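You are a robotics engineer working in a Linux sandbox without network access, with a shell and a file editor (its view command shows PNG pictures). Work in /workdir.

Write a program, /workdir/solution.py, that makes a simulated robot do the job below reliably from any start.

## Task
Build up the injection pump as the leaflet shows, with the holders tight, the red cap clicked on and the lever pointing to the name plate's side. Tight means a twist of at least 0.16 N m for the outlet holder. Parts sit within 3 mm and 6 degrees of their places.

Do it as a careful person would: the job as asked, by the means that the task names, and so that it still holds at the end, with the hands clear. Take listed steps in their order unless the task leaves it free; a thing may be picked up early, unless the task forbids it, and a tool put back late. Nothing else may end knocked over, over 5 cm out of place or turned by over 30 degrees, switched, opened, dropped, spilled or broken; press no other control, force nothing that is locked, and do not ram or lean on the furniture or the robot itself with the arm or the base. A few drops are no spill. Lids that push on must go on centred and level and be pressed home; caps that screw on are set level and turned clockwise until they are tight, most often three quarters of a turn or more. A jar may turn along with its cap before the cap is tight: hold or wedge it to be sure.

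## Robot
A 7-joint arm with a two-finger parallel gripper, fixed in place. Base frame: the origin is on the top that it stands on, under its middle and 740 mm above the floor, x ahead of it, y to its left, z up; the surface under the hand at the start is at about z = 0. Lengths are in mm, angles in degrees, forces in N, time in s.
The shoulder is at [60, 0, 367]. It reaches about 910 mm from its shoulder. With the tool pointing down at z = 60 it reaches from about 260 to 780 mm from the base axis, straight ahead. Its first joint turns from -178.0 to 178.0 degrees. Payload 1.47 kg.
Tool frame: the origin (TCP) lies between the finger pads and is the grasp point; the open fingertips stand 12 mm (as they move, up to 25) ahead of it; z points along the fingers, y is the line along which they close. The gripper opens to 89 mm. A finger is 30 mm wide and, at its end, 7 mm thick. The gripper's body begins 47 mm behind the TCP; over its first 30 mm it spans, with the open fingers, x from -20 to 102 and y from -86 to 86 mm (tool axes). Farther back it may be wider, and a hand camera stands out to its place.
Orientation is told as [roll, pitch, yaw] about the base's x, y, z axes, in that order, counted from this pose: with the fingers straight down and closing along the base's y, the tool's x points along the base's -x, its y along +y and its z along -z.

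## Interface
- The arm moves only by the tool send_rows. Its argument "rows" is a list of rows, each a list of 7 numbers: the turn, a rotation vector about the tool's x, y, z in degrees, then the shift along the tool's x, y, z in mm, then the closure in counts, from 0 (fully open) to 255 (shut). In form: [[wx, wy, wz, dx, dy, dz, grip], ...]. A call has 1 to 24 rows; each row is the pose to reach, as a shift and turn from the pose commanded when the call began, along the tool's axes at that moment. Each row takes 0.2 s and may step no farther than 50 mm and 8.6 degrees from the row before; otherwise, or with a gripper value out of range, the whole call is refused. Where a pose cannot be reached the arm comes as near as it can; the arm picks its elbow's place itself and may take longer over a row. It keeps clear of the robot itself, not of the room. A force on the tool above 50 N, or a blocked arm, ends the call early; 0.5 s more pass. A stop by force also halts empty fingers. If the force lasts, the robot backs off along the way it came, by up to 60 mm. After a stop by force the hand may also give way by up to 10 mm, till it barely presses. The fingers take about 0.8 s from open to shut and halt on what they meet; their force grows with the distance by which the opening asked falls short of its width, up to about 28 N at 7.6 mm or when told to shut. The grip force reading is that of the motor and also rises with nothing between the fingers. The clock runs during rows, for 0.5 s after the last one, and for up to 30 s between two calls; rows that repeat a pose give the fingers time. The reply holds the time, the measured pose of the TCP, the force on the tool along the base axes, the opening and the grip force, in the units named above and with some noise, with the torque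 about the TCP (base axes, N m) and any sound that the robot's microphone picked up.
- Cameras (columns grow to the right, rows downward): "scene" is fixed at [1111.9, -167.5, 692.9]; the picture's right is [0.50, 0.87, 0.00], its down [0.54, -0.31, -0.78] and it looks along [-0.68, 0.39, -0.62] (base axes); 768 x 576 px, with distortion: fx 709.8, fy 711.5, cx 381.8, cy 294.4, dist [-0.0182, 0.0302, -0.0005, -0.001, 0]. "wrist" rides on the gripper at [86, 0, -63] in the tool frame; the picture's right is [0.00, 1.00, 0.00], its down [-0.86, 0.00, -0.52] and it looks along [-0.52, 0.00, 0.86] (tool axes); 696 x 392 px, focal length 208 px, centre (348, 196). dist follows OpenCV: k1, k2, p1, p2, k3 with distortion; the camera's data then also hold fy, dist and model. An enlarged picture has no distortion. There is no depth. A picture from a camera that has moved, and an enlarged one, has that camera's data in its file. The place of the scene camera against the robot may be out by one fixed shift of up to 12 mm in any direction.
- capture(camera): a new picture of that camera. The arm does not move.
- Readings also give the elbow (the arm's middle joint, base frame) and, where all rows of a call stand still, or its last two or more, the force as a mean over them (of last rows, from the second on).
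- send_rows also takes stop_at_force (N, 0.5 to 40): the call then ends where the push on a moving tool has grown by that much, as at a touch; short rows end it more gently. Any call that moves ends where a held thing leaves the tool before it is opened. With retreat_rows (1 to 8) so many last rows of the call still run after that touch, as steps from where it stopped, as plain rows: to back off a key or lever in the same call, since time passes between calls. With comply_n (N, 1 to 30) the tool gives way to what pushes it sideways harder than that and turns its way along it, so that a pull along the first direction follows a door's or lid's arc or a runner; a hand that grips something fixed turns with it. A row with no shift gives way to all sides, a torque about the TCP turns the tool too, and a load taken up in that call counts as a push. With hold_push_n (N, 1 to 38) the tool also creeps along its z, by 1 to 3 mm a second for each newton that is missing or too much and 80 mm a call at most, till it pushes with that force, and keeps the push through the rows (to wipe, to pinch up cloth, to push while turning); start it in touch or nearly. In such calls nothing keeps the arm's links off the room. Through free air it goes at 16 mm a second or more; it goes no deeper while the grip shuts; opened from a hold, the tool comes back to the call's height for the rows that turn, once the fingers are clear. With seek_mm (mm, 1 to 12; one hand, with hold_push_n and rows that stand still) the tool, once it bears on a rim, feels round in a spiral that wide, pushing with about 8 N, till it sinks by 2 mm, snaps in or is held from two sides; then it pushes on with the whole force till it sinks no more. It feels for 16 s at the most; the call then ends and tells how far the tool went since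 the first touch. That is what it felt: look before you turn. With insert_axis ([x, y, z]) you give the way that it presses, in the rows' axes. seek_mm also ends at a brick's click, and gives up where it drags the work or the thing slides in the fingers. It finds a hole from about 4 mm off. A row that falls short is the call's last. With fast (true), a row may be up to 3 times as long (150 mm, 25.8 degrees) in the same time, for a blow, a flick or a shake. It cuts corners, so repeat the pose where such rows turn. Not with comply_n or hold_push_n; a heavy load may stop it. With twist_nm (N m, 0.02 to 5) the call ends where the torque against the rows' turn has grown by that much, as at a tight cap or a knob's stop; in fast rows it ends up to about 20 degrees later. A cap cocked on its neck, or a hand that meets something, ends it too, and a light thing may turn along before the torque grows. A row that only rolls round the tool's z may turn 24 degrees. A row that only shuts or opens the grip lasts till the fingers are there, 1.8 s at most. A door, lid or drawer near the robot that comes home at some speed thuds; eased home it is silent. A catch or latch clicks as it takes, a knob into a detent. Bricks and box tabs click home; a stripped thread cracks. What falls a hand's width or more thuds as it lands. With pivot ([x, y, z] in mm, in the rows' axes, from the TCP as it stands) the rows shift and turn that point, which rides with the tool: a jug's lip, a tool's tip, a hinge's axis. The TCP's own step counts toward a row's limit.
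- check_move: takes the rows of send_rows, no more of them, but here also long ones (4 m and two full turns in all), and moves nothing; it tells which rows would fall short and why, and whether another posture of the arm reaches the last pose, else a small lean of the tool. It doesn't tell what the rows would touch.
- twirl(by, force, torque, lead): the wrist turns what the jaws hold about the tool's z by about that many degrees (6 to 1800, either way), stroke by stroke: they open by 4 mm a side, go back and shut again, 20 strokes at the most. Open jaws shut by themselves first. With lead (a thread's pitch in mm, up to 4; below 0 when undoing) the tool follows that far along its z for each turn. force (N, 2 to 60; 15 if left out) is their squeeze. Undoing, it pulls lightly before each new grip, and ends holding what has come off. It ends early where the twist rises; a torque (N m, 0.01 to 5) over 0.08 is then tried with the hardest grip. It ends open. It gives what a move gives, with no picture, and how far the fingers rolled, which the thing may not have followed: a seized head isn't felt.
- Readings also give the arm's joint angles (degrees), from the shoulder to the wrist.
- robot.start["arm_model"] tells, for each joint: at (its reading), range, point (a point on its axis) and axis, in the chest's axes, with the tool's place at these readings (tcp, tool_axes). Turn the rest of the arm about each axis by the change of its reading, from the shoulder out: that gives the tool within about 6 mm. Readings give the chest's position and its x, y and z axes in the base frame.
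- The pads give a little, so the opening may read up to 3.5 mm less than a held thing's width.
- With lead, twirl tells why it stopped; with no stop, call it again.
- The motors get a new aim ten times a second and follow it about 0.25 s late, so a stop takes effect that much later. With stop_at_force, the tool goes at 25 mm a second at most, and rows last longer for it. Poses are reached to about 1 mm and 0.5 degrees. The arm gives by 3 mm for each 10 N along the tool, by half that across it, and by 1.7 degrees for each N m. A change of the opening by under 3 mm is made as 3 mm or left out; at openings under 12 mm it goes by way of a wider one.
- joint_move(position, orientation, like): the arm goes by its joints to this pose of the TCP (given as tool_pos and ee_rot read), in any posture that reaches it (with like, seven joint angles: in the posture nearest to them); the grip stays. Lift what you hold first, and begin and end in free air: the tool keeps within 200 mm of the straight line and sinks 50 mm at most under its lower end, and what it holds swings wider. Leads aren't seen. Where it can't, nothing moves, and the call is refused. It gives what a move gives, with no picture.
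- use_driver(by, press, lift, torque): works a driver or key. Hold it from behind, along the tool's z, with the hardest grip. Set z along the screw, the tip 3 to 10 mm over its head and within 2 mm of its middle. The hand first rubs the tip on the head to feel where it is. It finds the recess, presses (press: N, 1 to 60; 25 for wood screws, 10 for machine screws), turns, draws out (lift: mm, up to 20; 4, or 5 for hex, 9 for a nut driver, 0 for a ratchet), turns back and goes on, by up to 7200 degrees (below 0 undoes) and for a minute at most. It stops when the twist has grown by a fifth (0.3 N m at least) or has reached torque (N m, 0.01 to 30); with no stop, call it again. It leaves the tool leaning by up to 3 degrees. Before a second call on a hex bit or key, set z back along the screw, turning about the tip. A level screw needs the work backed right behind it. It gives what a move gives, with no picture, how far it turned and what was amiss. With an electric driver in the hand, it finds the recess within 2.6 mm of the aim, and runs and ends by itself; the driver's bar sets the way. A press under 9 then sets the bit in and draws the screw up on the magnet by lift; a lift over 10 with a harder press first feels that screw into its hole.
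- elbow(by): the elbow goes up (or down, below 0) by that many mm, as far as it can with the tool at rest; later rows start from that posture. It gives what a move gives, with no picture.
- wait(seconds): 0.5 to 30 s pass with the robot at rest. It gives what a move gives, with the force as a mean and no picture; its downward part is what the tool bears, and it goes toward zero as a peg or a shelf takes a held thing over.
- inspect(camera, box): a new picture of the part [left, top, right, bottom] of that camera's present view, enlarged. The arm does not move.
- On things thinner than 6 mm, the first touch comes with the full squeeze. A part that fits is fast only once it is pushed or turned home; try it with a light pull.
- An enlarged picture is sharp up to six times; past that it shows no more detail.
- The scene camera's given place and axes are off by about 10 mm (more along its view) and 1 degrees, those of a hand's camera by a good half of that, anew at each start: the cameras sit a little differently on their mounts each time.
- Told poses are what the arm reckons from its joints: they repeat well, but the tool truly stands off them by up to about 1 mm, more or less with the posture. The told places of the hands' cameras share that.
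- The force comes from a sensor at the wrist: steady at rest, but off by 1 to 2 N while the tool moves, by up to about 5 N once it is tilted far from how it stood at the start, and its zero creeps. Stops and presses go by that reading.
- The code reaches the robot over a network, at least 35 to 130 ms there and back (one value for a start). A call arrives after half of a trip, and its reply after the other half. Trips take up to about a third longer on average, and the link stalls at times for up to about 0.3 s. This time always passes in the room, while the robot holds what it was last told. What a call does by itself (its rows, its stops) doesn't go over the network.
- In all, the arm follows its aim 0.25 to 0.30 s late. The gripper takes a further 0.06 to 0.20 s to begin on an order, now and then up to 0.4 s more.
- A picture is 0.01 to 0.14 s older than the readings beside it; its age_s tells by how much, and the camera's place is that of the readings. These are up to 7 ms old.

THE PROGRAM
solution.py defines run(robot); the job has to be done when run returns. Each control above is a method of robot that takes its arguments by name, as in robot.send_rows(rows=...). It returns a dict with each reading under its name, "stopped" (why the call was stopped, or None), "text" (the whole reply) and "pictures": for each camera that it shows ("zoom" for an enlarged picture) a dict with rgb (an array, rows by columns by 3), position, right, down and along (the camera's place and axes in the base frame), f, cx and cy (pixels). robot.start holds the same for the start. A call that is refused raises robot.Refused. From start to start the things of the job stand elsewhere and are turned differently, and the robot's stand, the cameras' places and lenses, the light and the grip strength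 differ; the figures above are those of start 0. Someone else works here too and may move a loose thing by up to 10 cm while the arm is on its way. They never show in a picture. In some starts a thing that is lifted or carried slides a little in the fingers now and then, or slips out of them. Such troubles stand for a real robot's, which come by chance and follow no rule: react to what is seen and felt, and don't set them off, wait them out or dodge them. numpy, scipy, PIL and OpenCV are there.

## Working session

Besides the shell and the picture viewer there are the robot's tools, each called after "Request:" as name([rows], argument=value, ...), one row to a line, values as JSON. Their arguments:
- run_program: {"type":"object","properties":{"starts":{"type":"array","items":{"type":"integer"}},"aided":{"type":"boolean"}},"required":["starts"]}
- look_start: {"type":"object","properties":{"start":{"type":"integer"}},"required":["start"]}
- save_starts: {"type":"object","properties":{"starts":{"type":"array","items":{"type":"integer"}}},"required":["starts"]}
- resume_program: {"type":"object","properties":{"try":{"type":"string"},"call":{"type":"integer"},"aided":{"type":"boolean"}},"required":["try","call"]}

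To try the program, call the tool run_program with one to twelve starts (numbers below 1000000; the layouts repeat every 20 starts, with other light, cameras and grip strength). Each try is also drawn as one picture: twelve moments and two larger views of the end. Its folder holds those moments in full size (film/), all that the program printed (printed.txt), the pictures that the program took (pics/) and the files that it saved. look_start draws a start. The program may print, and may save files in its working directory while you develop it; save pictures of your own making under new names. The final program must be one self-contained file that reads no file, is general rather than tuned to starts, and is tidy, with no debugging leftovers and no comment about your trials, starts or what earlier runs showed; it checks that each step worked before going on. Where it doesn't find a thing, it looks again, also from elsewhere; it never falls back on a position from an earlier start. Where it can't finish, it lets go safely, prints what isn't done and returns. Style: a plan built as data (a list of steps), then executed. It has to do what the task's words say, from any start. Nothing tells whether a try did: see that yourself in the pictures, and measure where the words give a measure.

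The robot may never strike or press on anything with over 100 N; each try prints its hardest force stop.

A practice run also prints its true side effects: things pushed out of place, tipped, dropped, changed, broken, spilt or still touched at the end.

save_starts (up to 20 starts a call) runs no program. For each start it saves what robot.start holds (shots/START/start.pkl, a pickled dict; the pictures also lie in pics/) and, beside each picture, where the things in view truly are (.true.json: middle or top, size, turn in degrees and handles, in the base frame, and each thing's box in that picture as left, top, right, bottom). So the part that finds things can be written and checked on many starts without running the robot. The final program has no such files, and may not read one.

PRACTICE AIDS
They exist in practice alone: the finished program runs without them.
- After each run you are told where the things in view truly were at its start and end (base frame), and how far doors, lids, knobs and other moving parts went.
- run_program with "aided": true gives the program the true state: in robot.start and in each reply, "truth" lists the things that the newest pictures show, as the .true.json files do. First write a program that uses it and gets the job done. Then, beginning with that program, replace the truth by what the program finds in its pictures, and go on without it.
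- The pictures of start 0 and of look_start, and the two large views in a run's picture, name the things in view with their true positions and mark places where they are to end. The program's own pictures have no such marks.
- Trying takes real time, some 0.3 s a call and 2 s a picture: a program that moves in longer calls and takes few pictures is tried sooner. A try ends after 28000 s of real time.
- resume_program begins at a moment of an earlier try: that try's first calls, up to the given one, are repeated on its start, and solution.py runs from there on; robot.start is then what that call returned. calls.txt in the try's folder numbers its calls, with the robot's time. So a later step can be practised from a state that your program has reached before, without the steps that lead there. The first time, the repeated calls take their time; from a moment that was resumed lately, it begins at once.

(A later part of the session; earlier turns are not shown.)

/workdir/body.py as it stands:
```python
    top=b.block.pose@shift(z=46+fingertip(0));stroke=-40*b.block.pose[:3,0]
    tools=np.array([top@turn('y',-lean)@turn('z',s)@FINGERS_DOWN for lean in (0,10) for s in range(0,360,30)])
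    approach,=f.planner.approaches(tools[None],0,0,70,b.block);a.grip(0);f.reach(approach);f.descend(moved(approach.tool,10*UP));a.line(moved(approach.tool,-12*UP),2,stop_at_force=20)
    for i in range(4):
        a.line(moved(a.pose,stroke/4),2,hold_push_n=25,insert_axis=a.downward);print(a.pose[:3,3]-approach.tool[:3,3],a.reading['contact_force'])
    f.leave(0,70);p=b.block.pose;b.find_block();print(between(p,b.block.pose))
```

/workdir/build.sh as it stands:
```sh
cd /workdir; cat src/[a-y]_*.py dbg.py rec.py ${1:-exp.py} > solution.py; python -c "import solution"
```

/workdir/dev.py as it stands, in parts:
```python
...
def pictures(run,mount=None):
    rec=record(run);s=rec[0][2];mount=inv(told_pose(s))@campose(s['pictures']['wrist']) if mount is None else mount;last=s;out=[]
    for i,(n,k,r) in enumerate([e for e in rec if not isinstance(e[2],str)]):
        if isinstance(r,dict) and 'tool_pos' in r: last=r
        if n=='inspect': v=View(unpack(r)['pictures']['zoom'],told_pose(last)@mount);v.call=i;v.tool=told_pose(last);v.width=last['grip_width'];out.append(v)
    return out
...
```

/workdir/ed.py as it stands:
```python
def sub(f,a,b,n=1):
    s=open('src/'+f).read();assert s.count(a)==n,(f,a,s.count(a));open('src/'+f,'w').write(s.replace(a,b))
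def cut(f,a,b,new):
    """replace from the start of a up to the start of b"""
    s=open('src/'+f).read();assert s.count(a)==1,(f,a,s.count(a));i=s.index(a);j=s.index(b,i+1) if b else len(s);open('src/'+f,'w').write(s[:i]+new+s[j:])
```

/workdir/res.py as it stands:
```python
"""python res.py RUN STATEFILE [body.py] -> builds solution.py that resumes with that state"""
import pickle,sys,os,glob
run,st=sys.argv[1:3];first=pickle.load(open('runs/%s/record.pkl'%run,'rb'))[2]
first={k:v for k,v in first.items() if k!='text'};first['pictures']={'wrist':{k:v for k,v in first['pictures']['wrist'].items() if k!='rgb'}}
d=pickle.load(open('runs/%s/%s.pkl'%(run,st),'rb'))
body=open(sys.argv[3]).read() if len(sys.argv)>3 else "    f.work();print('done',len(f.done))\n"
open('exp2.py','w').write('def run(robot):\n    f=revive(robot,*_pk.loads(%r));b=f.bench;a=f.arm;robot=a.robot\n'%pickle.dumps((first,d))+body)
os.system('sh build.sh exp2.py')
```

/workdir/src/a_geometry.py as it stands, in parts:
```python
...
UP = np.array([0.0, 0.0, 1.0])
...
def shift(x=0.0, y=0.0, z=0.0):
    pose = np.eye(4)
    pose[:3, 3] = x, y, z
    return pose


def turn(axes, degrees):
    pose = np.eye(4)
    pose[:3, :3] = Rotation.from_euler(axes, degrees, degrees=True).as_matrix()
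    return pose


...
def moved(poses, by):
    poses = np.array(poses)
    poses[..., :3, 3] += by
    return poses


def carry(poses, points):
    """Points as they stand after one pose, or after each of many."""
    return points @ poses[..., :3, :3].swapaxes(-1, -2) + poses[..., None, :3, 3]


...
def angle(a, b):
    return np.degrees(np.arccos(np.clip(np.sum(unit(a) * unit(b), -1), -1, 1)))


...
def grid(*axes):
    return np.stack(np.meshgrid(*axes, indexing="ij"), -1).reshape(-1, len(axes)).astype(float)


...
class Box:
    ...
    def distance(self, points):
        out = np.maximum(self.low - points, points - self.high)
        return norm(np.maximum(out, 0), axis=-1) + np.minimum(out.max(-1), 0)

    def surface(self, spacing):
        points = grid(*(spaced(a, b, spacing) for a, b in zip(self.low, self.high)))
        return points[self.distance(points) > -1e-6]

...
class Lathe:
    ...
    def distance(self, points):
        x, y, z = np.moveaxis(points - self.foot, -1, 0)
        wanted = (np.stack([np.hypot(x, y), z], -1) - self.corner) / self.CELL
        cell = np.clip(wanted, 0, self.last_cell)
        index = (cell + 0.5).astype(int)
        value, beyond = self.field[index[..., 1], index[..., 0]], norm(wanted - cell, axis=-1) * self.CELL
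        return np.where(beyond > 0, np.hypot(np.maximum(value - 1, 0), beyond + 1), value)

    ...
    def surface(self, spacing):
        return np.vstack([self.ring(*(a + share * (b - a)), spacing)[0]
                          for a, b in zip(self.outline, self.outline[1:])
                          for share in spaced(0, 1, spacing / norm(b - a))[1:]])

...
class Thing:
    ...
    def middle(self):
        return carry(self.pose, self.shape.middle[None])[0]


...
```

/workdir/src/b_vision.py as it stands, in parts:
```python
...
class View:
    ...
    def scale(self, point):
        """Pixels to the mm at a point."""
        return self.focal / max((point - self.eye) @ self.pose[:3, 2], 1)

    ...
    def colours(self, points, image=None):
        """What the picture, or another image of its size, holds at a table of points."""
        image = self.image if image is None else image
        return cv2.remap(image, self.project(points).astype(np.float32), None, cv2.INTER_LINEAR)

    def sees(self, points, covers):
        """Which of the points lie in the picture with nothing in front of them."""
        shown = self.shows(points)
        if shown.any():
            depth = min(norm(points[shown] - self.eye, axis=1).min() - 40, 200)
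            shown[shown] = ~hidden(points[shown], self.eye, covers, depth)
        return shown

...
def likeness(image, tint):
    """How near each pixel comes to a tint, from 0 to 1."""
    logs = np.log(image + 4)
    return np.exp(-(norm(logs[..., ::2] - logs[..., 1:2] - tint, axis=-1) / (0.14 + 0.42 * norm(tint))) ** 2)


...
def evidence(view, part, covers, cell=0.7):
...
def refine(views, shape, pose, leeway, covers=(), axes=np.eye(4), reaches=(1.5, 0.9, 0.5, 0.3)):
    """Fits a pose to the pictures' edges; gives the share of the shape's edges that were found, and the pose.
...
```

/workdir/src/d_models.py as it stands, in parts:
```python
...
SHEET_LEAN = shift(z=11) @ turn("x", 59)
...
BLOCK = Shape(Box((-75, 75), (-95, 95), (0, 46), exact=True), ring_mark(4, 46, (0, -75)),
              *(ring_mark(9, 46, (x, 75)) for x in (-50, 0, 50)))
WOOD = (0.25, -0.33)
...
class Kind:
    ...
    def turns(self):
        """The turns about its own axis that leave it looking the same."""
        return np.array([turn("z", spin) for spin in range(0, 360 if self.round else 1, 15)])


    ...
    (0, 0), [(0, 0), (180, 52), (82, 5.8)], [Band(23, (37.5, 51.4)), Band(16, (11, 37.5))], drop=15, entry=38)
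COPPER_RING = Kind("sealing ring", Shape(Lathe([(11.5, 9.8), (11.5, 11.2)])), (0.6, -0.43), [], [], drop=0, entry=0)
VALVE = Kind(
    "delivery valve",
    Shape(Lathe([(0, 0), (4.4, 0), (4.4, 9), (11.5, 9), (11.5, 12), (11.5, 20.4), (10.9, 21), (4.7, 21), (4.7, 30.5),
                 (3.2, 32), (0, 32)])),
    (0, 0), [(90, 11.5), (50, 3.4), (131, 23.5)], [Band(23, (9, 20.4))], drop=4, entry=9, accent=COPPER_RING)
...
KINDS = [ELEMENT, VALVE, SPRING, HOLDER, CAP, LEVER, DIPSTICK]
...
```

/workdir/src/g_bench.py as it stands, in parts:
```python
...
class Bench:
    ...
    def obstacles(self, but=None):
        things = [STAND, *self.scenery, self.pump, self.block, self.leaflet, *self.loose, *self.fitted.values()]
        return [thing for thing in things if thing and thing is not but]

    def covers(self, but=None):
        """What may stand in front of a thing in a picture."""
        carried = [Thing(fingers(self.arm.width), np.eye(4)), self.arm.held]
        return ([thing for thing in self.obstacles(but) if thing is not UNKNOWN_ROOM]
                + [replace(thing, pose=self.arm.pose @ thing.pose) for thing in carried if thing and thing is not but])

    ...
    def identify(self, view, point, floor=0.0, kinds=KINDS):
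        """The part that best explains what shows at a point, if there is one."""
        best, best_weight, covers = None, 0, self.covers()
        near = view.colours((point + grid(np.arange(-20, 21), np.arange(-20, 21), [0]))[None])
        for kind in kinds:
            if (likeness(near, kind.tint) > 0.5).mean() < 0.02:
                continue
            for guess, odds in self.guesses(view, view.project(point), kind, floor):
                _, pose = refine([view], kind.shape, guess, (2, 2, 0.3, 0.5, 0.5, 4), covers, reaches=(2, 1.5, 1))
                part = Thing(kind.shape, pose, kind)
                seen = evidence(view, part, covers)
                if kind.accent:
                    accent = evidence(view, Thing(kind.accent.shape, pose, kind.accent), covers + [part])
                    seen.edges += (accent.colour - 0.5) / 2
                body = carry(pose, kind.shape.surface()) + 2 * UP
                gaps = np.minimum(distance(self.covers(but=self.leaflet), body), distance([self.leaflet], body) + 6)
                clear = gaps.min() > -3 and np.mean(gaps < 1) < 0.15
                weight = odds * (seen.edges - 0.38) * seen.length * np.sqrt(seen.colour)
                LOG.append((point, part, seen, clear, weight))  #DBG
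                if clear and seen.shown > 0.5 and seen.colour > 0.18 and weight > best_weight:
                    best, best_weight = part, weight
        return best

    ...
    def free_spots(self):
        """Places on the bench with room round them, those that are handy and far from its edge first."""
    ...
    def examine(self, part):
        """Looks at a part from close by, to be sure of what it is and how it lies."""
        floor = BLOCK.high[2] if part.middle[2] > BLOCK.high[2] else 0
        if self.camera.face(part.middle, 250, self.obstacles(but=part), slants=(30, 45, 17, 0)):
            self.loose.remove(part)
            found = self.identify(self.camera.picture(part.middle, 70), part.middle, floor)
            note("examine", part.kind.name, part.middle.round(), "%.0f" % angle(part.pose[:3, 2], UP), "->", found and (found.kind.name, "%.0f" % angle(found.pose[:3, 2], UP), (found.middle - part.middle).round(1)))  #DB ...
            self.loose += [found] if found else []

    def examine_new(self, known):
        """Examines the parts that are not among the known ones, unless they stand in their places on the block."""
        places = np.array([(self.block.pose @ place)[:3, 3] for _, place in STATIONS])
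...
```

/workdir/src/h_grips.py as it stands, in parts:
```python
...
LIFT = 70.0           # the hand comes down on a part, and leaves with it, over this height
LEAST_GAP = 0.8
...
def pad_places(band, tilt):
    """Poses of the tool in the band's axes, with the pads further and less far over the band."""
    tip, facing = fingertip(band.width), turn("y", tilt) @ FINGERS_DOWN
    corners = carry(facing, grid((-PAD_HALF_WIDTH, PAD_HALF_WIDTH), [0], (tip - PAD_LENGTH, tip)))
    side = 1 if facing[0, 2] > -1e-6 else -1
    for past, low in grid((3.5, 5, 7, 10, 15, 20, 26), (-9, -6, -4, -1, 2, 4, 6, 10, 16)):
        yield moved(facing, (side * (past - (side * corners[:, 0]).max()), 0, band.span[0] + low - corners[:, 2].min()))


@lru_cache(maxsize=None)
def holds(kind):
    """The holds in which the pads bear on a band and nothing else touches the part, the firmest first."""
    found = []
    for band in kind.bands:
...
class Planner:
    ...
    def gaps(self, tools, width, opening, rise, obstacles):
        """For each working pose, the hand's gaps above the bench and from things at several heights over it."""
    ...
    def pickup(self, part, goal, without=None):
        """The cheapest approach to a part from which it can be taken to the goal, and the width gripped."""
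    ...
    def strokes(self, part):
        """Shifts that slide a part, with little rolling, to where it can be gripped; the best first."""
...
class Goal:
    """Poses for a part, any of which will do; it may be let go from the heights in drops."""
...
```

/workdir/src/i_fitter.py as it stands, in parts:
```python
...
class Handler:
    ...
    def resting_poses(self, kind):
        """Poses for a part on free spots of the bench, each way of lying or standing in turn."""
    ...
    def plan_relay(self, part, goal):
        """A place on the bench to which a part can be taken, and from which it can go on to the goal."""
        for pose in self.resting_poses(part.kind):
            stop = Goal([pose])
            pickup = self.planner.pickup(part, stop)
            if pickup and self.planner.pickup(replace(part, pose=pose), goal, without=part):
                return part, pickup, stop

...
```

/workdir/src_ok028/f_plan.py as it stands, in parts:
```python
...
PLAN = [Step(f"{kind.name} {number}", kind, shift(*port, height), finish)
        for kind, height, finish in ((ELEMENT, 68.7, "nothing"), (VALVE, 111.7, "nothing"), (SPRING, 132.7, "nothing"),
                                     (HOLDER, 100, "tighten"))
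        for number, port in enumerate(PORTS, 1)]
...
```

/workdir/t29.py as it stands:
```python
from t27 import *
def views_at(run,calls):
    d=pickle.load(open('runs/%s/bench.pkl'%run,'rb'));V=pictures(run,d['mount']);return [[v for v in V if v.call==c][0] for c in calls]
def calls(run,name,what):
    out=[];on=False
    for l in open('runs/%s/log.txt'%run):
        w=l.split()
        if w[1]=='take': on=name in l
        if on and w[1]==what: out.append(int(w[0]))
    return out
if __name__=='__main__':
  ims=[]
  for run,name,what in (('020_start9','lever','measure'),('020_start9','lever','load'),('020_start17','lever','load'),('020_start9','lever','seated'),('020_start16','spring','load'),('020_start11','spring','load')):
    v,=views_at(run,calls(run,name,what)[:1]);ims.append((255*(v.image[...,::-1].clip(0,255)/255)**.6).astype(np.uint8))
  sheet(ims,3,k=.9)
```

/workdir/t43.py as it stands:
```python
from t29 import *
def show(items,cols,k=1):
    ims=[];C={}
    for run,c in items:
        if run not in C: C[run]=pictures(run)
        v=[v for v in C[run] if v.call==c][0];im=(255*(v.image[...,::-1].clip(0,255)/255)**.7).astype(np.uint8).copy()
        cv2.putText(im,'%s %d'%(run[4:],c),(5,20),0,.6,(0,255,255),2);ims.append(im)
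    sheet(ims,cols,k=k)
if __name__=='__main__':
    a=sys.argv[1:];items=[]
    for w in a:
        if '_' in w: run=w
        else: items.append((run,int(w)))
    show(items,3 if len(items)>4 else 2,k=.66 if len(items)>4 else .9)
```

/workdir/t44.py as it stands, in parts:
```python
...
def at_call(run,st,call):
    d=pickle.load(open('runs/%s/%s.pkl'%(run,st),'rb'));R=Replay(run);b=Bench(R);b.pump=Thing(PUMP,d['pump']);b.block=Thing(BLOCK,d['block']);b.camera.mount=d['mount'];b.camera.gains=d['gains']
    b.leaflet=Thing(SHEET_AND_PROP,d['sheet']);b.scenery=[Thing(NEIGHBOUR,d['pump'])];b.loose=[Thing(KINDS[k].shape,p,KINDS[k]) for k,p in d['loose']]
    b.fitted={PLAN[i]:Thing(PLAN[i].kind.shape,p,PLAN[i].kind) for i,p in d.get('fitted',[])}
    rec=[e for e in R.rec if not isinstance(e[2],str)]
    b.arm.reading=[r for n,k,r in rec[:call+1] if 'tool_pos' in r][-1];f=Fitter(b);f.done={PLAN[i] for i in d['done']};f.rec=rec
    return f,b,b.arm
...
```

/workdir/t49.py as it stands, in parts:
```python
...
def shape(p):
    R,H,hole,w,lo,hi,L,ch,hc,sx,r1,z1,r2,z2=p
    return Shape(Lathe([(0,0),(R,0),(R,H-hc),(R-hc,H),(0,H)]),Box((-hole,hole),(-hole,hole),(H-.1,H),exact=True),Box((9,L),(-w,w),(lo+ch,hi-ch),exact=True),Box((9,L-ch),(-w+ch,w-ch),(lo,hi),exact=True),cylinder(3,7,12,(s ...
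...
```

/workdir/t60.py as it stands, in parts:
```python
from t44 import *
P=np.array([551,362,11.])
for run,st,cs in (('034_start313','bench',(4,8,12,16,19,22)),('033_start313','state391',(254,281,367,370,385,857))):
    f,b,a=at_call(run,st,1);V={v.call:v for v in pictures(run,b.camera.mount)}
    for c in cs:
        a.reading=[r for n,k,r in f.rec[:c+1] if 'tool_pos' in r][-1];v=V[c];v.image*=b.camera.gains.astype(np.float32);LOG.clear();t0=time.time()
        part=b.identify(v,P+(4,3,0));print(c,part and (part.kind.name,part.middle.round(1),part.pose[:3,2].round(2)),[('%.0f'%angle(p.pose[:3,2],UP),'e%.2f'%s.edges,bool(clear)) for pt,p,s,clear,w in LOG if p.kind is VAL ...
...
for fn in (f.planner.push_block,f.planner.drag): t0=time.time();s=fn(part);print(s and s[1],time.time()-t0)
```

```bash
cd /workdir; cat > t62.py <<'E'
from t44 import *
P=np.array([551,362,11.])
pose=moved(turn('z',69.4)@shift(z=11.5)@turn('y',90),(551-16*.352,362.1-16*.936,0))
for run,st,cs in (('034_start313','bench',(4,8,12,16,19,22)),('033_start313','state391',(254,281,367,370,385,857))):
    f,b,a=at_call(run,st,1);V={v.call:v for v in pictures(run,b.camera.mount)}
    for c in cs:
        a.reading=[r for n,k,r in f.rec[:c+1] if 'tool_pos' in r][-1];v=V[c];v.image*=b.camera.gains.astype(np.float32)
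        cov=b.covers();sh,p=refine([v],VALVE.shape,pose,(2,2,.3,.5,.5,4),cov,reaches=(2,1.5,1));part=Thing(VALVE.shape,p,VALVE)
        e=evidence(v,part,cov);ac=evidence(v,Thing(COPPER_RING.shape,p,COPPER_RING),cov+[part])
        print(c,'%.2f'%sh,part.middle.round(1),'shown %.2f edges %.2f col %.2f ring %.2f %.2f'%(e.shown,e.edges,e.colour,ac.colour,ac.shown),'px/mm %.1f'%v.scale(P))
E
OMP_NUM_THREADS=1 python t62.py
```

```text
4 0.83 [551.  362.4  11.5] shown 1.00 edges 0.34 col 0.69 ring 0.60 0.48 px/mm 3.7
8 0.89 [551.  362.1  11.5] shown 1.00 edges 0.52 col 0.66 ring 0.68 0.46 px/mm 3.7
12 0.82 [550.9 362.   11.5] shown 1.00 edges 0.47 col 0.63 ring 0.70 0.50 px/mm 3.6
16 0.86 [551.1 362.1  11.5] shown 1.00 edges 0.46 col 0.67 ring 0.68 0.50 px/mm 3.7
19 0.84 [551.  362.3  11.5] shown 1.00 edges 0.37 col 0.70 ring 0.68 0.51 px/mm 3.7
22 0.82 [550.6 362.2  11.4] shown 1.00 edges 0.49 col 0.62 ring 0.67 0.54 px/mm 3.7
254 0.71 [550.6 361.9  11.5] shown 0.77 edges 0.29 col 0.66 ring 0.49 0.50 px/mm 1.4
281 0.64 [551.4 362.   11.5] shown 1.00 edges 0.31 col 0.69 ring 0.41 0.58 px/mm 1.4
367 0.68 [551.4 361.8  11.5] shown 1.00 edges 0.35 col 0.69 ring 0.50 0.55 px/mm 1.5
370 0.60 [552.1 362.5  11.5] shown 1.00 edges 0.35 col 0.70 ring 0.39 0.60 px/mm 1.3
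385 0.66 [552.1 361.6  11.5] shown 1.00 edges 0.36 col 0.68 ring 0.49 0.38 px/mm 1.6
857 0.76 [551.1 362.3  11.5] shown 1.00 edges 0.36 col 0.66 ring 0.51 0.60 px/mm 1.5
```

```bash
cd /workdir; cat > t63.py <<'E'
from t44 import *
P=np.array([551,362,11.])
pose=moved(turn('z',69.4)@shift(z=11.5)@turn('y',90),(551-16*.352,362.1-16*.936,0))
T=[(0.6,-0.43),(0.7,-0.4),(0.8,-0.4),(0.9,-0.4),(0.8,-0.25),(0.7,-0.2)]
for run,st,cs in (('034_start313','bench',(4,8,19)),('033_start313','state391',(254,281,367,385))):
    f,b,a=at_call(run,st,1);V={v.call:v for v in pictures(run,b.camera.mount)}
    for c in cs:
        a.reading=[r for n,k,r in f.rec[:c+1] if 'tool_pos' in r][-1];v=V[c];v.image*=b.camera.gains.astype(np.float32)
        cov=b.covers();sh,p=refine([v],VALVE.shape,pose,(2,2,.3,.5,.5,4),cov,reaches=(2,1.5,1));part=Thing(VALVE.shape,p,VALVE)
        pts=carry(p,COPPER_RING.shape.surface(2));pts=pts[v.sees(pts,cov+[part])];col=v.colours(pts[None])
        w=carry(b.block.pose,BLOCK.surface());w=w[v.sees(w,cov+[part])];wc=v.colours(w[None]);wc=wc[:,likeness(wc,WOOD)[0]>.3]
        lg=lambda c:np.median((np.log(c+4)[...,::2]-np.log(c+4)[...,1:2])[0],0)
        print(c,lg(col).round(2),lg(wc).round(2),[('%.2f/%.2f'%(likeness(col,t).mean(),likeness(wc,t).mean())) for t in T])
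E
OMP_NUM_THREADS=1 python t63.py
```

```text
4 [ 0.52 -0.39] [ 0.23 -0.33] ['0.70/0.49', '0.65/0.38', '0.57/0.30', '0.49/0.23', '0.49/0.26', '0.50/0.31']
8 [ 0.53 -0.41] [ 0.23 -0.32] ['0.76/0.47', '0.69/0.36', '0.60/0.28', '0.51/0.22', '0.52/0.25', '0.55/0.30']
19 [ 0.52 -0.41] [ 0.25 -0.36] ['0.75/0.52', '0.68/0.40', '0.59/0.31', '0.50/0.25', '0.51/0.26', '0.53/0.30']
254 [ 0.3  -0.24] [ 0.22 -0.31] ['0.54/0.45', '0.46/0.35', '0.37/0.27', '0.30/0.21', '0.38/0.24', '0.46/0.29']
281 [ 0.31 -0.18] [ 0.22 -0.32] ['0.45/0.43', '0.39/0.34', '0.32/0.26', '0.26/0.21', '0.35/0.23', '0.43/0.27']
367 [ 0.37 -0.23] [ 0.22 -0.33] ['0.54/0.46', '0.47/0.35', '0.39/0.27', '0.32/0.22', '0.40/0.24', '0.49/0.28']
385 [ 0.38 -0.24] [ 0.23 -0.34] ['0.55/0.47', '0.48/0.37', '0.40/0.29', '0.33/0.23', '0.41/0.25', '0.50/0.29']
```

```bash
cd /workdir; cat > e1.py <<'E'
from ed import *
sub('d_models.py',"(0.6, -0.43), [], []","(0.7, -0.25), [], []")
sub('g_bench.py',"seen.edges += (accent.colour - 0.5) / 2","seen.edges += 0.7 * (accent.colour - 0.33)")
E
python e1.py; sh build.sh; OMP_NUM_THREADS=1 python t60.py 2>&1 | cut -c1-220
```

```text
4 ('delivery valve', array([550.9, 362.4,  11.5]), array([ 0.35,  0.94, -0.  ])) [('90', 'e0.45', True), ('50', 'e0.31', True), ('131', 'e0.25', True)] 2.6
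8 ('delivery valve', array([551. , 362.1,  11.5]), array([0.35, 0.94, 0.  ])) [('90', 'e0.69', True)] 2.4
12 ('delivery valve', array([550.9, 362. ,  11.5]), array([ 0.35,  0.94, -0.  ])) [('90', 'e0.65', True), ('50', 'e0.29', True), ('131', 'e0.24', True)] 2.5
16 ('delivery valve', array([551.1, 362.1,  11.5]), array([ 0.35,  0.94, -0.  ])) [('90', 'e0.63', True), ('131', 'e0.14', False)] 2.5
19 ('delivery valve', array([551.1, 362.3,  11.5]), array([ 0.34,  0.94, -0.  ])) [('90', 'e0.54', True), ('50', 'e0.35', True), ('131', 'e0.35', True)] 2.5
22 ('delivery valve', array([550.6, 362.2,  11.4]), array([0.35, 0.94, 0.  ])) [('90', 'e0.65', True), ('50', 'e0.24', True), ('131', 'e0.35', True)] 2.5
254 None [('90', 'e0.68', False), ('131', 'e0.33', True)] 2.4
281 None [('90', 'e0.44', False), ('131', 'e0.18', False)] 2.3
367 ('delivery valve', array([548.9, 362.8,  11.5]), array([ 0.35,  0.94, -0.  ])) [('90', 'e0.43', True)] 2.4
370 ('delivery valve', array([552.1, 362.5,  11.5]), array([0.35, 0.94, 0.01])) [('90', 'e0.39', True), ('131', 'e0.15', False)] 2.4
385 ('delivery valve', array([552.2, 361.6,  11.5]), array([ 0.35,  0.94, -0.  ])) [('90', 'e0.44', True)] 2.4
857 ('delivery valve', array([551.1, 362.3,  11.5]), array([0.35, 0.94, 0.  ])) [('90', 'e0.48', True), ('50', 'e0.18', False)] 2.5
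[551.01 361.99  11.5 ]
(np.float64(8.399337378839366), True) 2.543083429336548
[  0.21 -44.    -0.  ] 0.4716453552246094
[18.27  8.13  0.  ] 4.30197286605835
```

```bash
cd /workdir; cat > e1.py <<'E'
from ed import *
sub('g_bench.py',"""            self.loose += [found] if found else []

    def examine_new""","""            self.loose += [found] if found else []
            self.marks += [] if found or floor else [(1, part.middle)]

    def examine_new""")
E
python e1.py; ls runs/033_start313/*.pkl; grep -nE "TROUBLE|==" runs/033_start313/log.txt | head -30; python res.py 033_start313 state391
```

```text
runs/033_start313/bench.pkl
runs/033_start313/record.pkl
runs/033_start313/state1020.pkl
runs/033_start313/state1023.pkl
runs/033_start313/state104.pkl
runs/033_start313/state123.pkl
runs/033_start313/state145.pkl
runs/033_start313/state170.pkl
runs/033_start313/state197.pkl
runs/033_start313/state391.pkl
runs/033_start313/state413.pkl
runs/033_start313/state588.pkl
runs/033_start313/state733.pkl
runs/033_start313/state878.pkl
17: 104 == pumping element 1 t=164
28: 123 == pumping element 2 t=200
40: 145 == pumping element 3 t=240
50: 170 == delivery valve 1 t=286
60: 197 == delivery valve 2 t=326
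65: 212 TROUBLE the arm was stopped on its way: the held thing left the tool; the commanded pose is now the measured one
93: 391 == delivery valve 2 t=594
103: 413 == delivery valve 3 t=627
104: 413 TROUBLE no delivery valve is to be seen
131: 588 == delivery valve 3 t=876
132: 588 TROUBLE no delivery valve is to be seen
141: 733 == delivery valve 3 t=1112
142: 733 TROUBLE no delivery valve is to be seen
151: 878 == delivery valve 3 t=1344
152: 878 TROUBLE no delivery valve is to be seen
161:1020 == delivery valve 3 t=1579
162:1020 TROUBLE the delivery valve cannot be gripped where it is
163:1023 == delivery valve 3 t=1598
164:1023 TROUBLE the delivery valve cannot be gripped where it is
```

Request:
resume_program(try="033_start313", call=391)

```text
start 313: the program ran to its end; ended at 970 s after 221 calls; force stops 0; side effects: none; picture: runs/035_start313/film.png
truly, at the start (base frame, mm): pumping element middle [388.0, 46.0, 26.0], turned -118.0 degrees; delivery valve middle [540.0, 275.0, 53.0], turned 0.0 degrees; delivery spring middle [540.0, 225.0, 57.0], turned 0.0 degrees; pumping element middle [488.0, 310.0, 26.0], turned 167.0 degrees; delivery valve middle [590.0, 275.0, 53.0], turned 0.0 degrees; delivery spring middle [590.0, 225.0, 57.0], turned 0.0 degrees; pumping element middle [646.0, 460.0, 26.0], turned -46.0 degrees; delivery valve middle [640.0, 275.0, 53.0], turned 0.0 degrees; delivery spring middle [640.0, 225.0, 57.0], turned 0.0 degrees; dipstick middle [709.0, 329.0, 8.0], turned -176.0 degrees; speed lever middle [309.0, 94.0, 8.0], turned 174.0 degrees; outlet holder middle [408.0, 148.0, 17.0], turned -153.0 degrees; outlet holder middle [239.0, 91.0, 17.0], turned -85.0 degrees; outlet holder middle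 [562.0, 78.0, 17.0], turned -162.0 degrees; breather cap middle [353.0, 351.0, 10.0], turned 177.0 degrees; pump parts block middle [590.0, 250.0, 27.0], turned 0.0 degrees
truly, at the end (base frame, mm): pumping element middle [232.0, 275.0, 95.0], turned -71.0 degrees; delivery valve middle [232.0, 275.0, 128.0], turned 28.0 degrees; delivery spring middle [540.0, 225.0, 57.0], turned 0.0 degrees; pumping element middle [290.0, 275.0, 95.0], turned -175.0 degrees; delivery valve middle [291.0, 275.0, 128.0], turned 34.0 degrees; delivery spring middle [590.0, 225.0, 57.0], turned 0.0 degrees; pumping element middle [348.0, 275.0, 95.0], turned 72.0 degrees; delivery valve middle [448.0, 398.0, 12.0], turned -83.0 degrees; delivery spring middle [640.0, 225.0, 57.0], turned 0.0 degrees; dipstick middle [709.0, 329.0, 8.0], turned -176.0 degrees; speed lever middle [309.0, 94.0, 8.0], turned 174.0 degrees; outlet holder middle [408.0, 148.0, 17.0], turned -153.0 degrees; outlet holder middle [239.0, 91.0, 17.0], turned -85.0 degrees; outlet holder middle [562.0, 78.0, 17.0], turned -162.0 degrees; breather cap middle [431.0, -24.0, 10.0], turned 83.0 degrees; pump parts block middle [590.0, 250.0, 27.0], turned 0.0 degrees
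delivery valve 2: the arm was stopped on its way: the held thing left the tool; the commanded pose is now the measured one
delivery valve 3: the delivery valve cannot be gripped where it is
delivery valve 3: the delivery valve cannot be gripped where it is
delivery valve 3: the delivery valve cannot be gripped where it is
delivery valve 3: the delivery valve cannot be gripped where it is
delivery valve 3: the delivery valve cannot be gripped where it is
delivery valve 3: the delivery valve cannot be gripped where it is
done 5
```

```bash
cd /workdir; cut -c1-200 runs/035_start313/log.txt; ls runs/035_start313/*.pkl
```

```text
   1 == delivery valve 2 t=595
   1 take delivery valve [641. 275.  53.] direct cost 4.0 tilt 0/0 w23
   5 measure 0.90 [ 0.17 -0.37  0.08 -0.15 -0.08 -4.  ]
  12 grip 23 22.4 [ 0.34  0.39  0.35 -0.06  0.03 -0.28]
  13 bring 1.0 tilt 0 [  50.   -6.    0.  151.   -0.   35. -115.]
  14 TROUBLE the arm was stopped on its way: the held thing left the tool; the commanded pose is now the measured one
  20 pump 0.53 [ 0.03  0.18  0.45 -0.    0.01  0.01]
  21 seated 0.06 [-0.01  0.04 -3.03  0.11 -0.35  0.  ] e 0.05 c 0.05 slant 30
  24 pump 0.52 [ 0.35  0.2   0.42 -0.   -0.    0.01]
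  25 seated 0.11 [-0.28  0.11  5.23  0.22  0.01 -0.  ] e 0.12 c 0.13 slant 33
  26 pump 0.51 [ 0.31  0.33  0.05 -0.    0.01  0.  ]
  27 seated 0.84 [ 0.1  -0.01  0.44  0.19 -0.21  0.  ] e 0.82 c 0.77 slant 30
  30 pump 0.57 [ 0.6   0.15  0.3   0.01 -0.02  0.05]
  31 seated 0.20 [-0.07  0.44 -2.28  0.16 -0.18 -0.  ] e 0.24 c 0.89 slant 36
  32 pump 0.58 [ 0.67  0.17  0.34  0.01 -0.02  0.05]
  33 seated 0.93 [-0.06  0.63  0.14  0.53 -0.16  0.  ] e 0.84 c 0.75 slant 30
  36 pump 0.56 [ 0.37 -0.27 -0.05  0.01 -0.02  0.1 ]
  37 seated 0.20 [ 0.15  0.1  -0.32  0.39 -0.15 -0.  ] e 0.25 c 0.87 slant 36
  38 pump 0.55 [ 0.39 -0.3  -0.07  0.01 -0.02  0.09]
  39 seated 0.94 [ 0.14  0.61  0.23  0.53 -0.05  0.  ] e 0.84 c 0.75 slant 30
  42 pump 0.63 [ 0.28 -0.84  0.05  0.01 -0.01  0.04]
  43 seated 0.13 [-0.01  0.23 -2.32  0.1   0.35  0.02] e 0.08 c 0.37 slant 30
  46 pump 0.61 [ 0.51 -0.79 -0.25  0.    0.01 -0.01]
  47 seated 0.31 [ 0.08 -0.25  0.29 -0.67 -0.37  0.  ] e 0.28 c 0.04 slant 30
  56 examine delivery valve [449. 397.  13.] 131 -> ('delivery valve', '131', array([0.4, 1.2, 0. ]))
  60 leaflet 0.96
  64 block 1.42 0.90
 103 examine dipstick [711. 330.   8.] 94 -> ('dipstick', '93', array([-1.4,  0.3,  0. ]))
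 106 examine outlet holder [562.  79.  16.] 96 -> ('outlet holder', '97', array([ 0.1, -0.8,  0.1]))
 109 examine outlet holder [408. 149.  16.] 96 -> ('outlet holder', '97', array([ 0.2, -1.2,  0.1]))
 112 examine delivery valve [449. 399.  13.] 131 -> ('delivery valve', '131', array([ 0.4, -1.1, -0. ]))
 115 examine red cap [354. 352.  10.] 0 -> ('red cap', '0', array([-0.3, -0.3, -0.1]))
 118 examine lever [309.  95.   8.] 0 -> ('lever', '0', array([ 0.3, -1.4,  0. ]))
 121 examine outlet holder [239.  92.  16.] 96 -> ('outlet holder', '97', array([ 0.6, -0.9, -0.1]))
 124 mark [552. 365.  10.] ('delivery valve', array([551., 362.,  11.]))
 124 == delivery valve 2 t=778
 124 take delivery valve [551. 362.  11.] direct cost 8.2 tilt 15/75 w23
 128 measure 0.66 [-0.1   0.39 -0.14  0.42 -0.27 -0.  ]
 137 grip 23 22.4 [ 0.36  0.78  0.93 -0.1  -0.14  0.01]
 138 bring 2.4 tilt 75 [ 48.  60.   0.  69.   3. 126.   3.]
 143 load [0.65 0.65] [ 1.1   0.1   0.11  0.02  0.01 -0.  ]
 144 pump 0.52 [-0.05  0.19 -0.47 -0.    0.04  0.02]
 147 lower  [-0.71 -0.8  -0.06] [0.4, -1.3, -0.5]
 151 pump 0.56 [-0.22  0.19 -0.08  0.01  0.07  0.04]
 152 seated 0.79 [ 0.04 -0.08  0.2   0.09  0.27 -0.  ] e 0.56 c 0.56 slant 76
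 152 == delivery valve 3 t=824
 152 take red cap [354. 352.   9.] RELAY cost 4.4 tilt 15/15 w29
 158 measure 0.99 [ 0.14 -0.64  0.05  0.02 -0.05  3.99]
 166 grip 29 28.8 [ 0.47  0.08  1.    0.15 -0.08  0.12]
 167 bring 0.8 tilt 15 [ 18.  18. -18. 136.  -3.  40. 153.]
 172 load [0.9 0.9] [-0.41  0.51 -0.35  0.21  0.15  0.01]
 174 lower  [-0.24  0.01 -0.02] [1.0, 0.0, -0.1]
 176 TROUBLE the delivery valve cannot be gripped where it is
 179 == delivery valve 3 t=891
 179 TROUBLE the delivery valve cannot be gripped where it is
 182 == delivery valve 3 t=908
 182 TROUBLE the delivery valve cannot be gripped where it is
 185 == delivery valve 3 t=921
 185 TROUBLE the delivery valve cannot be gripped where it is
 188 == delivery valve 3 t=934
 188 TROUBLE the delivery valve cannot be gripped where it is
 191 pump 0.55 [-0.14  0.23  0.45 -0.    0.01 -0.01]
 192 seated 0.07 [-0.09 -0.07 -2.96 -0.14  0.15  0.  ] e 0.05 c 0.05 slant 30
 195 pump 0.49 [ 0.42  0.26  0.34 -0.   -0.    0.03]
 196 seated 0.09 [ 0.09  0.03  4.96 -0.39 -0.01  0.  ] e 0.14 c 0.13 slant 33
 197 pump 0.50 [ 0.41  0.35  0.12 -0.    0.    0.04]
 198 seated 0.84 [ 0.08 -0.04  0.31 -0.03 -0.26 -0.  ] e 0.82 c 0.77 slant 30
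 201 pump 0.55 [ 0.53 -0.1   0.25  0.    0.    0.02]
 202 seated 0.11 [-0.39  0.01 -0.2   0.14 -0.33  0.  ] e -0.11 c 0.14 slant 33
 203 pump 0.55 [ 0.55 -0.07  0.27  0.   -0.    0.03]
 204 seated 0.82 [ 0.11  0.25  0.38  0.35 -0.05  0.  ] e 0.81 c 0.77 slant 30
 207 pump 0.57 [ 0.66 -0.31 -0.09  0.01 -0.01  0.08]
 208 seated 0.20 [ 0.11  0.22 -1.93  0.08 -0.38 -0.  ] e 0.23 c 0.88 slant 36
 209 pump 0.57 [ 0.65 -0.31 -0.13  0.   -0.01  0.07]
 210 seated 0.95 [ 0.08  0.49  0.39  0.51 -0.08  0.  ] e 0.85 c 0.75 slant 30
 213 pump 0.59 [ 0.2  -0.5  -0.41  0.01  0.    0.02]
 214 seated 0.15 [-0.23  0.07 -2.79 -0.03  0.32 -0.19] e 0.08 c 0.38 slant 30
 217 pump 0.63 [ 0.51 -0.66 -0.39  0.01  0.    0.02]
 218 seated 0.30 [-0.03 -0.14  0.18 -0.61  0.31 -0.  ] e 0.28 c 0.04 slant 30
 221 == delivery valve 3 t=970
 221 TROUBLE the delivery valve cannot be gripped where it is
runs/035_start313/bench.pkl
runs/035_start313/record.pkl
runs/035_start313/state1.pkl
runs/035_start313/state124.pkl
runs/035_start313/state152.pkl
runs/035_start313/state179.pkl
runs/035_start313/state182.pkl
runs/035_start313/state185.pkl
runs/035_start313/state188.pkl
runs/035_start313/state221.pkl
```

View /workdir/runs/035_start313/film.png

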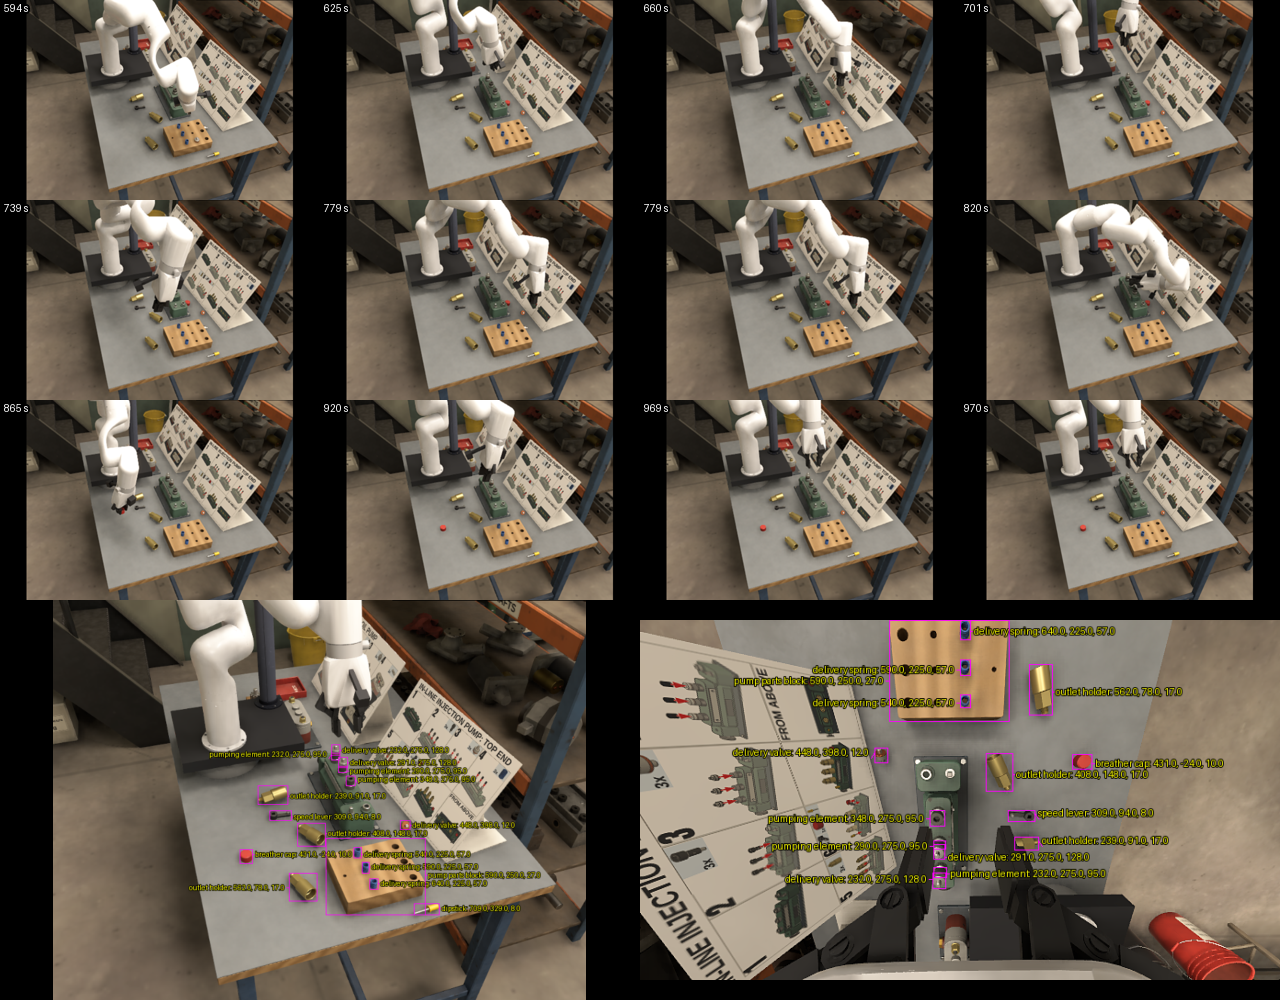

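```bash
cd /workdir; cat > t64.py <<'E'
from t44 import *
f,b,a=at_call('035_start313','state179',179)
part=[p for p in b.loose if p.kind is VALVE][0];print(part.middle,part.pose[:3,2])
print('in leaflet frame',carry(inv(b.leaflet.pose@inv(SHEET_LEAN)),part.middle[None]),'gap',distance([b.leaflet],carry(part.pose,part.shape.surface())).min(), 'pump frame',carry(inv(b.pump.pose),part.middle[None]))
P=f.planner
hs=holds(VALVE);print(len(hs))
tools=(part.pose@VALVE.turns@np.array([h.tool for h in hs])[:,None]).reshape(-1,4,4)
g=P.gaps(tools,23,28,LIFT,[]);print('free',(g.min(0)>LEAST_GAP+.4).sum())
g=P.gaps(tools,23,28,LIFT,b.obstacles(but=part));ok=g.min(0)>LEAST_GAP+.4;print('here',ok.sum(),np.sort(g.min(0))[-5:])
for t in tools[ok][:10]: print(t[:3,2].round(2),t[:3,1].round(2))
st=P.strokes(part);print(len(st),st[:5])
step=PLAN[5];goal=Goal([b.pump.pose@step.seat],[0,2,4],31)
print(P.pickup(part,goal))
for pose in f.resting_poses(VALVE):
    print(Thing(VALVE.shape,pose).middle.round(),pose[:3,2].round(1),bool(P.pickup(part,Goal([pose]))),bool(P.pickup(replace(part,pose=pose),goal,without=part)))
E
OMP_NUM_THREADS=1 timeout 550 python t64.py 2>&1 | cut -c1-200 | head -70; python t43.py 035_start313 112 56
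```

```text
[449.69 397.77  12.99] [-0.75  0.07 -0.65]
in leaflet frame [[ 63.44 -30.69  12.91]] gap 16.18190221467546 pump frame [[159.89 121.64  12.9 ]]
476
free 2
here 0 [0. 0. 0. 0. 0.]
0 []
None
[451.  76.  12.] [1. 0. 0.] False True
[451.  76.  12.] [0.7 0.7 0. ] False True
[451.  76.  12.] [0. 1. 0.] False True
[451.  76.  12.] [-0.7  0.7  0. ] False True
[451.  76.  12.] [-1.  0.  0.] False True
[451.  76.  12.] [-0.7 -0.7  0. ] False True
[451.  76.  12.] [-0. -1.  0.] False True
[451.  76.  12.] [ 0.7 -0.7  0. ] False True
[572. -63.  12.] [1. 0. 0.] False True
[572. -63.  12.] [0.7 0.7 0. ] False True
[572. -63.  12.] [0. 1. 0.] False True
[572. -63.  12.] [-0.7  0.7  0. ] False True
[572. -63.  12.] [-1.  0.  0.] False True
[572. -63.  12.] [-0.7 -0.7  0. ] False True
[572. -63.  12.] [-0. -1.  0.] False True
[572. -63.  12.] [ 0.7 -0.7  0. ] False True
[451.  76.  14.] [0.8 0.  0.6] False True
[451.  76.  14.] [0.5 0.5 0.6] False True
[451.  76.  14.] [0.  0.8 0.6] False True
[451.  76.  14.] [-0.5  0.5  0.6] False True
[451.  76.  14.] [-0.8  0.   0.6] False True
[451.  76.  14.] [-0.5 -0.5  0.6] False True
[451.  76.  14.] [-0.  -0.8  0.6] False True
[451.  76.  14.] [ 0.5 -0.5  0.6] False True
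[572. -63.  14.] [0.8 0.  0.6] False True
[572. -63.  14.] [0.5 0.5 0.6] False True
[572. -63.  14.] [0.  0.8 0.6] False True
[572. -63.  14.] [-0.5  0.5  0.6] False True
[572. -63.  14.] [-0.8  0.   0.6] False True
[572. -63.  14.] [-0.5 -0.5  0.6] False True
[572. -63.  14.] [-0.  -0.8  0.6] False True
[572. -63.  14.] [ 0.5 -0.5  0.6] False True
[451.  76.  13.] [ 0.8  0.  -0.7] False False
[451.  76.  13.] [ 0.5  0.5 -0.7] False False
[451.  76.  13.] [ 0.   0.8 -0.7] False False
[451.  76.  13.] [-0.5  0.5 -0.7] False False
[451.  76.  13.] [-0.8  0.  -0.7] False False
[451.  76.  13.] [-0.5 -0.5 -0.7] False False
[451.  76.  13.] [-0.  -0.8 -0.7] False False
[451.  76.  13.] [ 0.5 -0.5 -0.7] False False
[572. -63.  13.] [ 0.8  0.  -0.7] False False
[572. -63.  13.] [ 0.5  0.5 -0.7] False False
[572. -63.  13.] [ 0.   0.8 -0.7] False False
[572. -63.  13.] [-0.5  0.5 -0.7] False False
[572. -63.  13.] [-0.8  0.  -0.7] False False
[572. -63.  13.] [-0.5 -0.5 -0.7] False False
[572. -63.  13.] [-0.  -0.8 -0.7] False False
[572. -63.  13.] [ 0.5 -0.5 -0.7] False False
```

View /workdir/my/a.png

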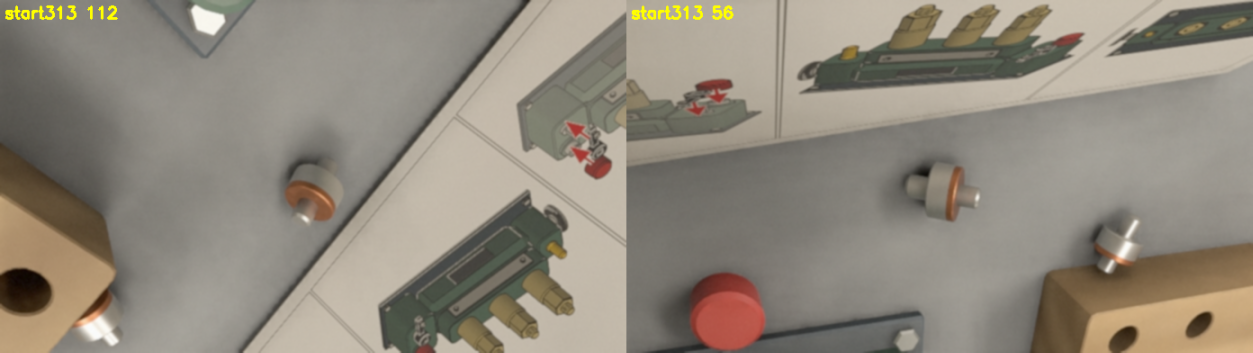

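```bash
cd /workdir; cat > t65.py <<'E'
from t44 import *
import sys
f,b,a=at_call('035_start313','state179',179)
P=f.planner;spot=list(b.free_spots())[2];print(spot)
for kind in KINDS:
  if len(sys.argv)>1 and kind.name.split()[-1] not in sys.argv: continue
  step=[s for s in PLAN if s.kind is kind][-1];goal=Goal([b.pump.pose@step.seat],sorted({0,kind.drop/2,kind.drop}),kind.entry+22)
  t0=time.time();print(kind.name,len(holds(kind)),'%.1f'%(time.time()-t0))
  for tilt,h in kind.rests:
    pose=turn('z',40)@shift(z=h)@turn('y',tilt);pose=moved(pose,(spot-Thing(kind.shape,pose).middle)*(1,1,0))
    part=Thing(kind.shape,pose,kind);b.loose.append(part);t0=time.time()
    n=0
    for w in {x.width for x in kind.bands}:
        hs=[x for x in holds(kind) if x.width==w];tools=(pose@kind.turns@np.array([x.tool for x in hs])[:,None]).reshape(-1,4,4)
        n+=(P.gaps(tools,w,round(w+5),LIFT,[]).min(0)>1.2).sum()
    m=P.pickup(part,goal);r=None if m else f.plan_relay(part,goal)
    print('   rest',tilt,'free',n,'direct %.1f'%m[0].cost if m else ('relay %.1f to %.0f'%(r[1][0].cost,angle(r[2].poses[0][:3,2],UP)) if r else 'NONE'),'%.1f'%(time.time()-t0),flush=True)
    b.loose.remove(part)
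E
OMP_NUM_THREADS=1 timeout 570 python t65.py 2>&1 | cut -c1-200
```

```text
[291.77 -64.54   0.02]
pumping element 652 0.9
   rest 0 free 6984 direct 5.3 22.2
   rest 180 free 24 relay 9.1 to 82 16.5
   rest 82 free 349 direct 7.1 13.5
delivery valve 476 0.3
   rest 90 free 188 direct 5.9 6.0
   rest 50 free 479 direct 4.4 6.2
   rest 131 free 2 relay 5.8 to 90 9.9
delivery spring 895 0.5
   rest 0 free 3144 direct 2.8 1.1
   rest 90 free 109 direct 5.1 4.4
outlet holder 892 0.8
   rest 96.6 free 2272 direct 6.2 8.9
   rest 90 free 1710 direct 6.4 9.2
   rest 0 free 1224 direct 5.9 1.2
red cap 722 0.5
   rest 0 free 2280 direct 3.5 2.2
   rest 180 free 0 NONE 6.7
   rest 90 free 462 direct 5.4 8.5
lever 2836 2.4
   rest 0 free 242 direct 4.3 0.7
   rest 176 free 202 NONE 17.6
dipstick 1358 1.2
   rest 93.7 free 810 direct 7.1 10.3
   rest 0 free 10320 direct 3.2 2.4
   rest 180 free 3096 relay 5.6 to 94 17.8
```

```bash
cd /workdir; cat > e1.py <<'E'
from ed import *
cut('h_grips.py',"    for past, low in grid((3.5","\n\n\n@lru_cache","""    for past, low in grid((3.5, 5, 7, 10, 15, 20, 26), (-9, -6, -4, -1, 2, 4, 6, 10, 16)):
        along = band.span[0] + low - corners[:, 2].min() if abs(tilt) <= 90 else band.span[1] - low - corners[:, 2].max()
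        yield moved(facing, (side * (past - (side * corners[:, 0]).max()), 0, along))""")
E
python e1.py; sh build.sh; OMP_NUM_THREADS=1 timeout 570 python t65.py 2>&1 | cut -c1-200
```

```text
[291.77 -64.54   0.02]
pumping element 1262 1.0
   rest 0 free 6984 direct 5.3 22.0
   rest 180 free 9624 relay 8.2 to 82 93.5
   rest 82 free 375 direct 7.1 13.9
delivery valve 608 0.3
   rest 90 free 186 direct 5.9 5.6
   rest 50 free 439 direct 4.4 5.6
   rest 131 free 563 relay 4.7 to 90 11.1
delivery spring 1088 0.5
   rest 0 free 3144 direct 2.8 1.0
   rest 90 free 107 direct 5.1 4.0
outlet holder 1015 0.8
   rest 96.6 free 2371 direct 6.2 7.2
   rest 90 free 1733 direct 6.4 7.7
   rest 0 free 1224 direct 5.9 1.1
red cap 936 0.5
   rest 0 free 2280 direct 3.5 2.0
   rest 180 free 2472 relay 8.2 to 90 46.0
   rest 90 free 490 direct 5.4 7.6
lever 2576 2.3
   rest 0 free 242 direct 4.3 0.7
   rest 176 free 207 NONE 14.9
dipstick 1569 1.3
   rest 93.7 free 932 direct 7.1 11.0
   rest 0 free 10320 direct 3.2 2.4
   rest 180 free 10296 relay 5.5 to 94 38.0
```

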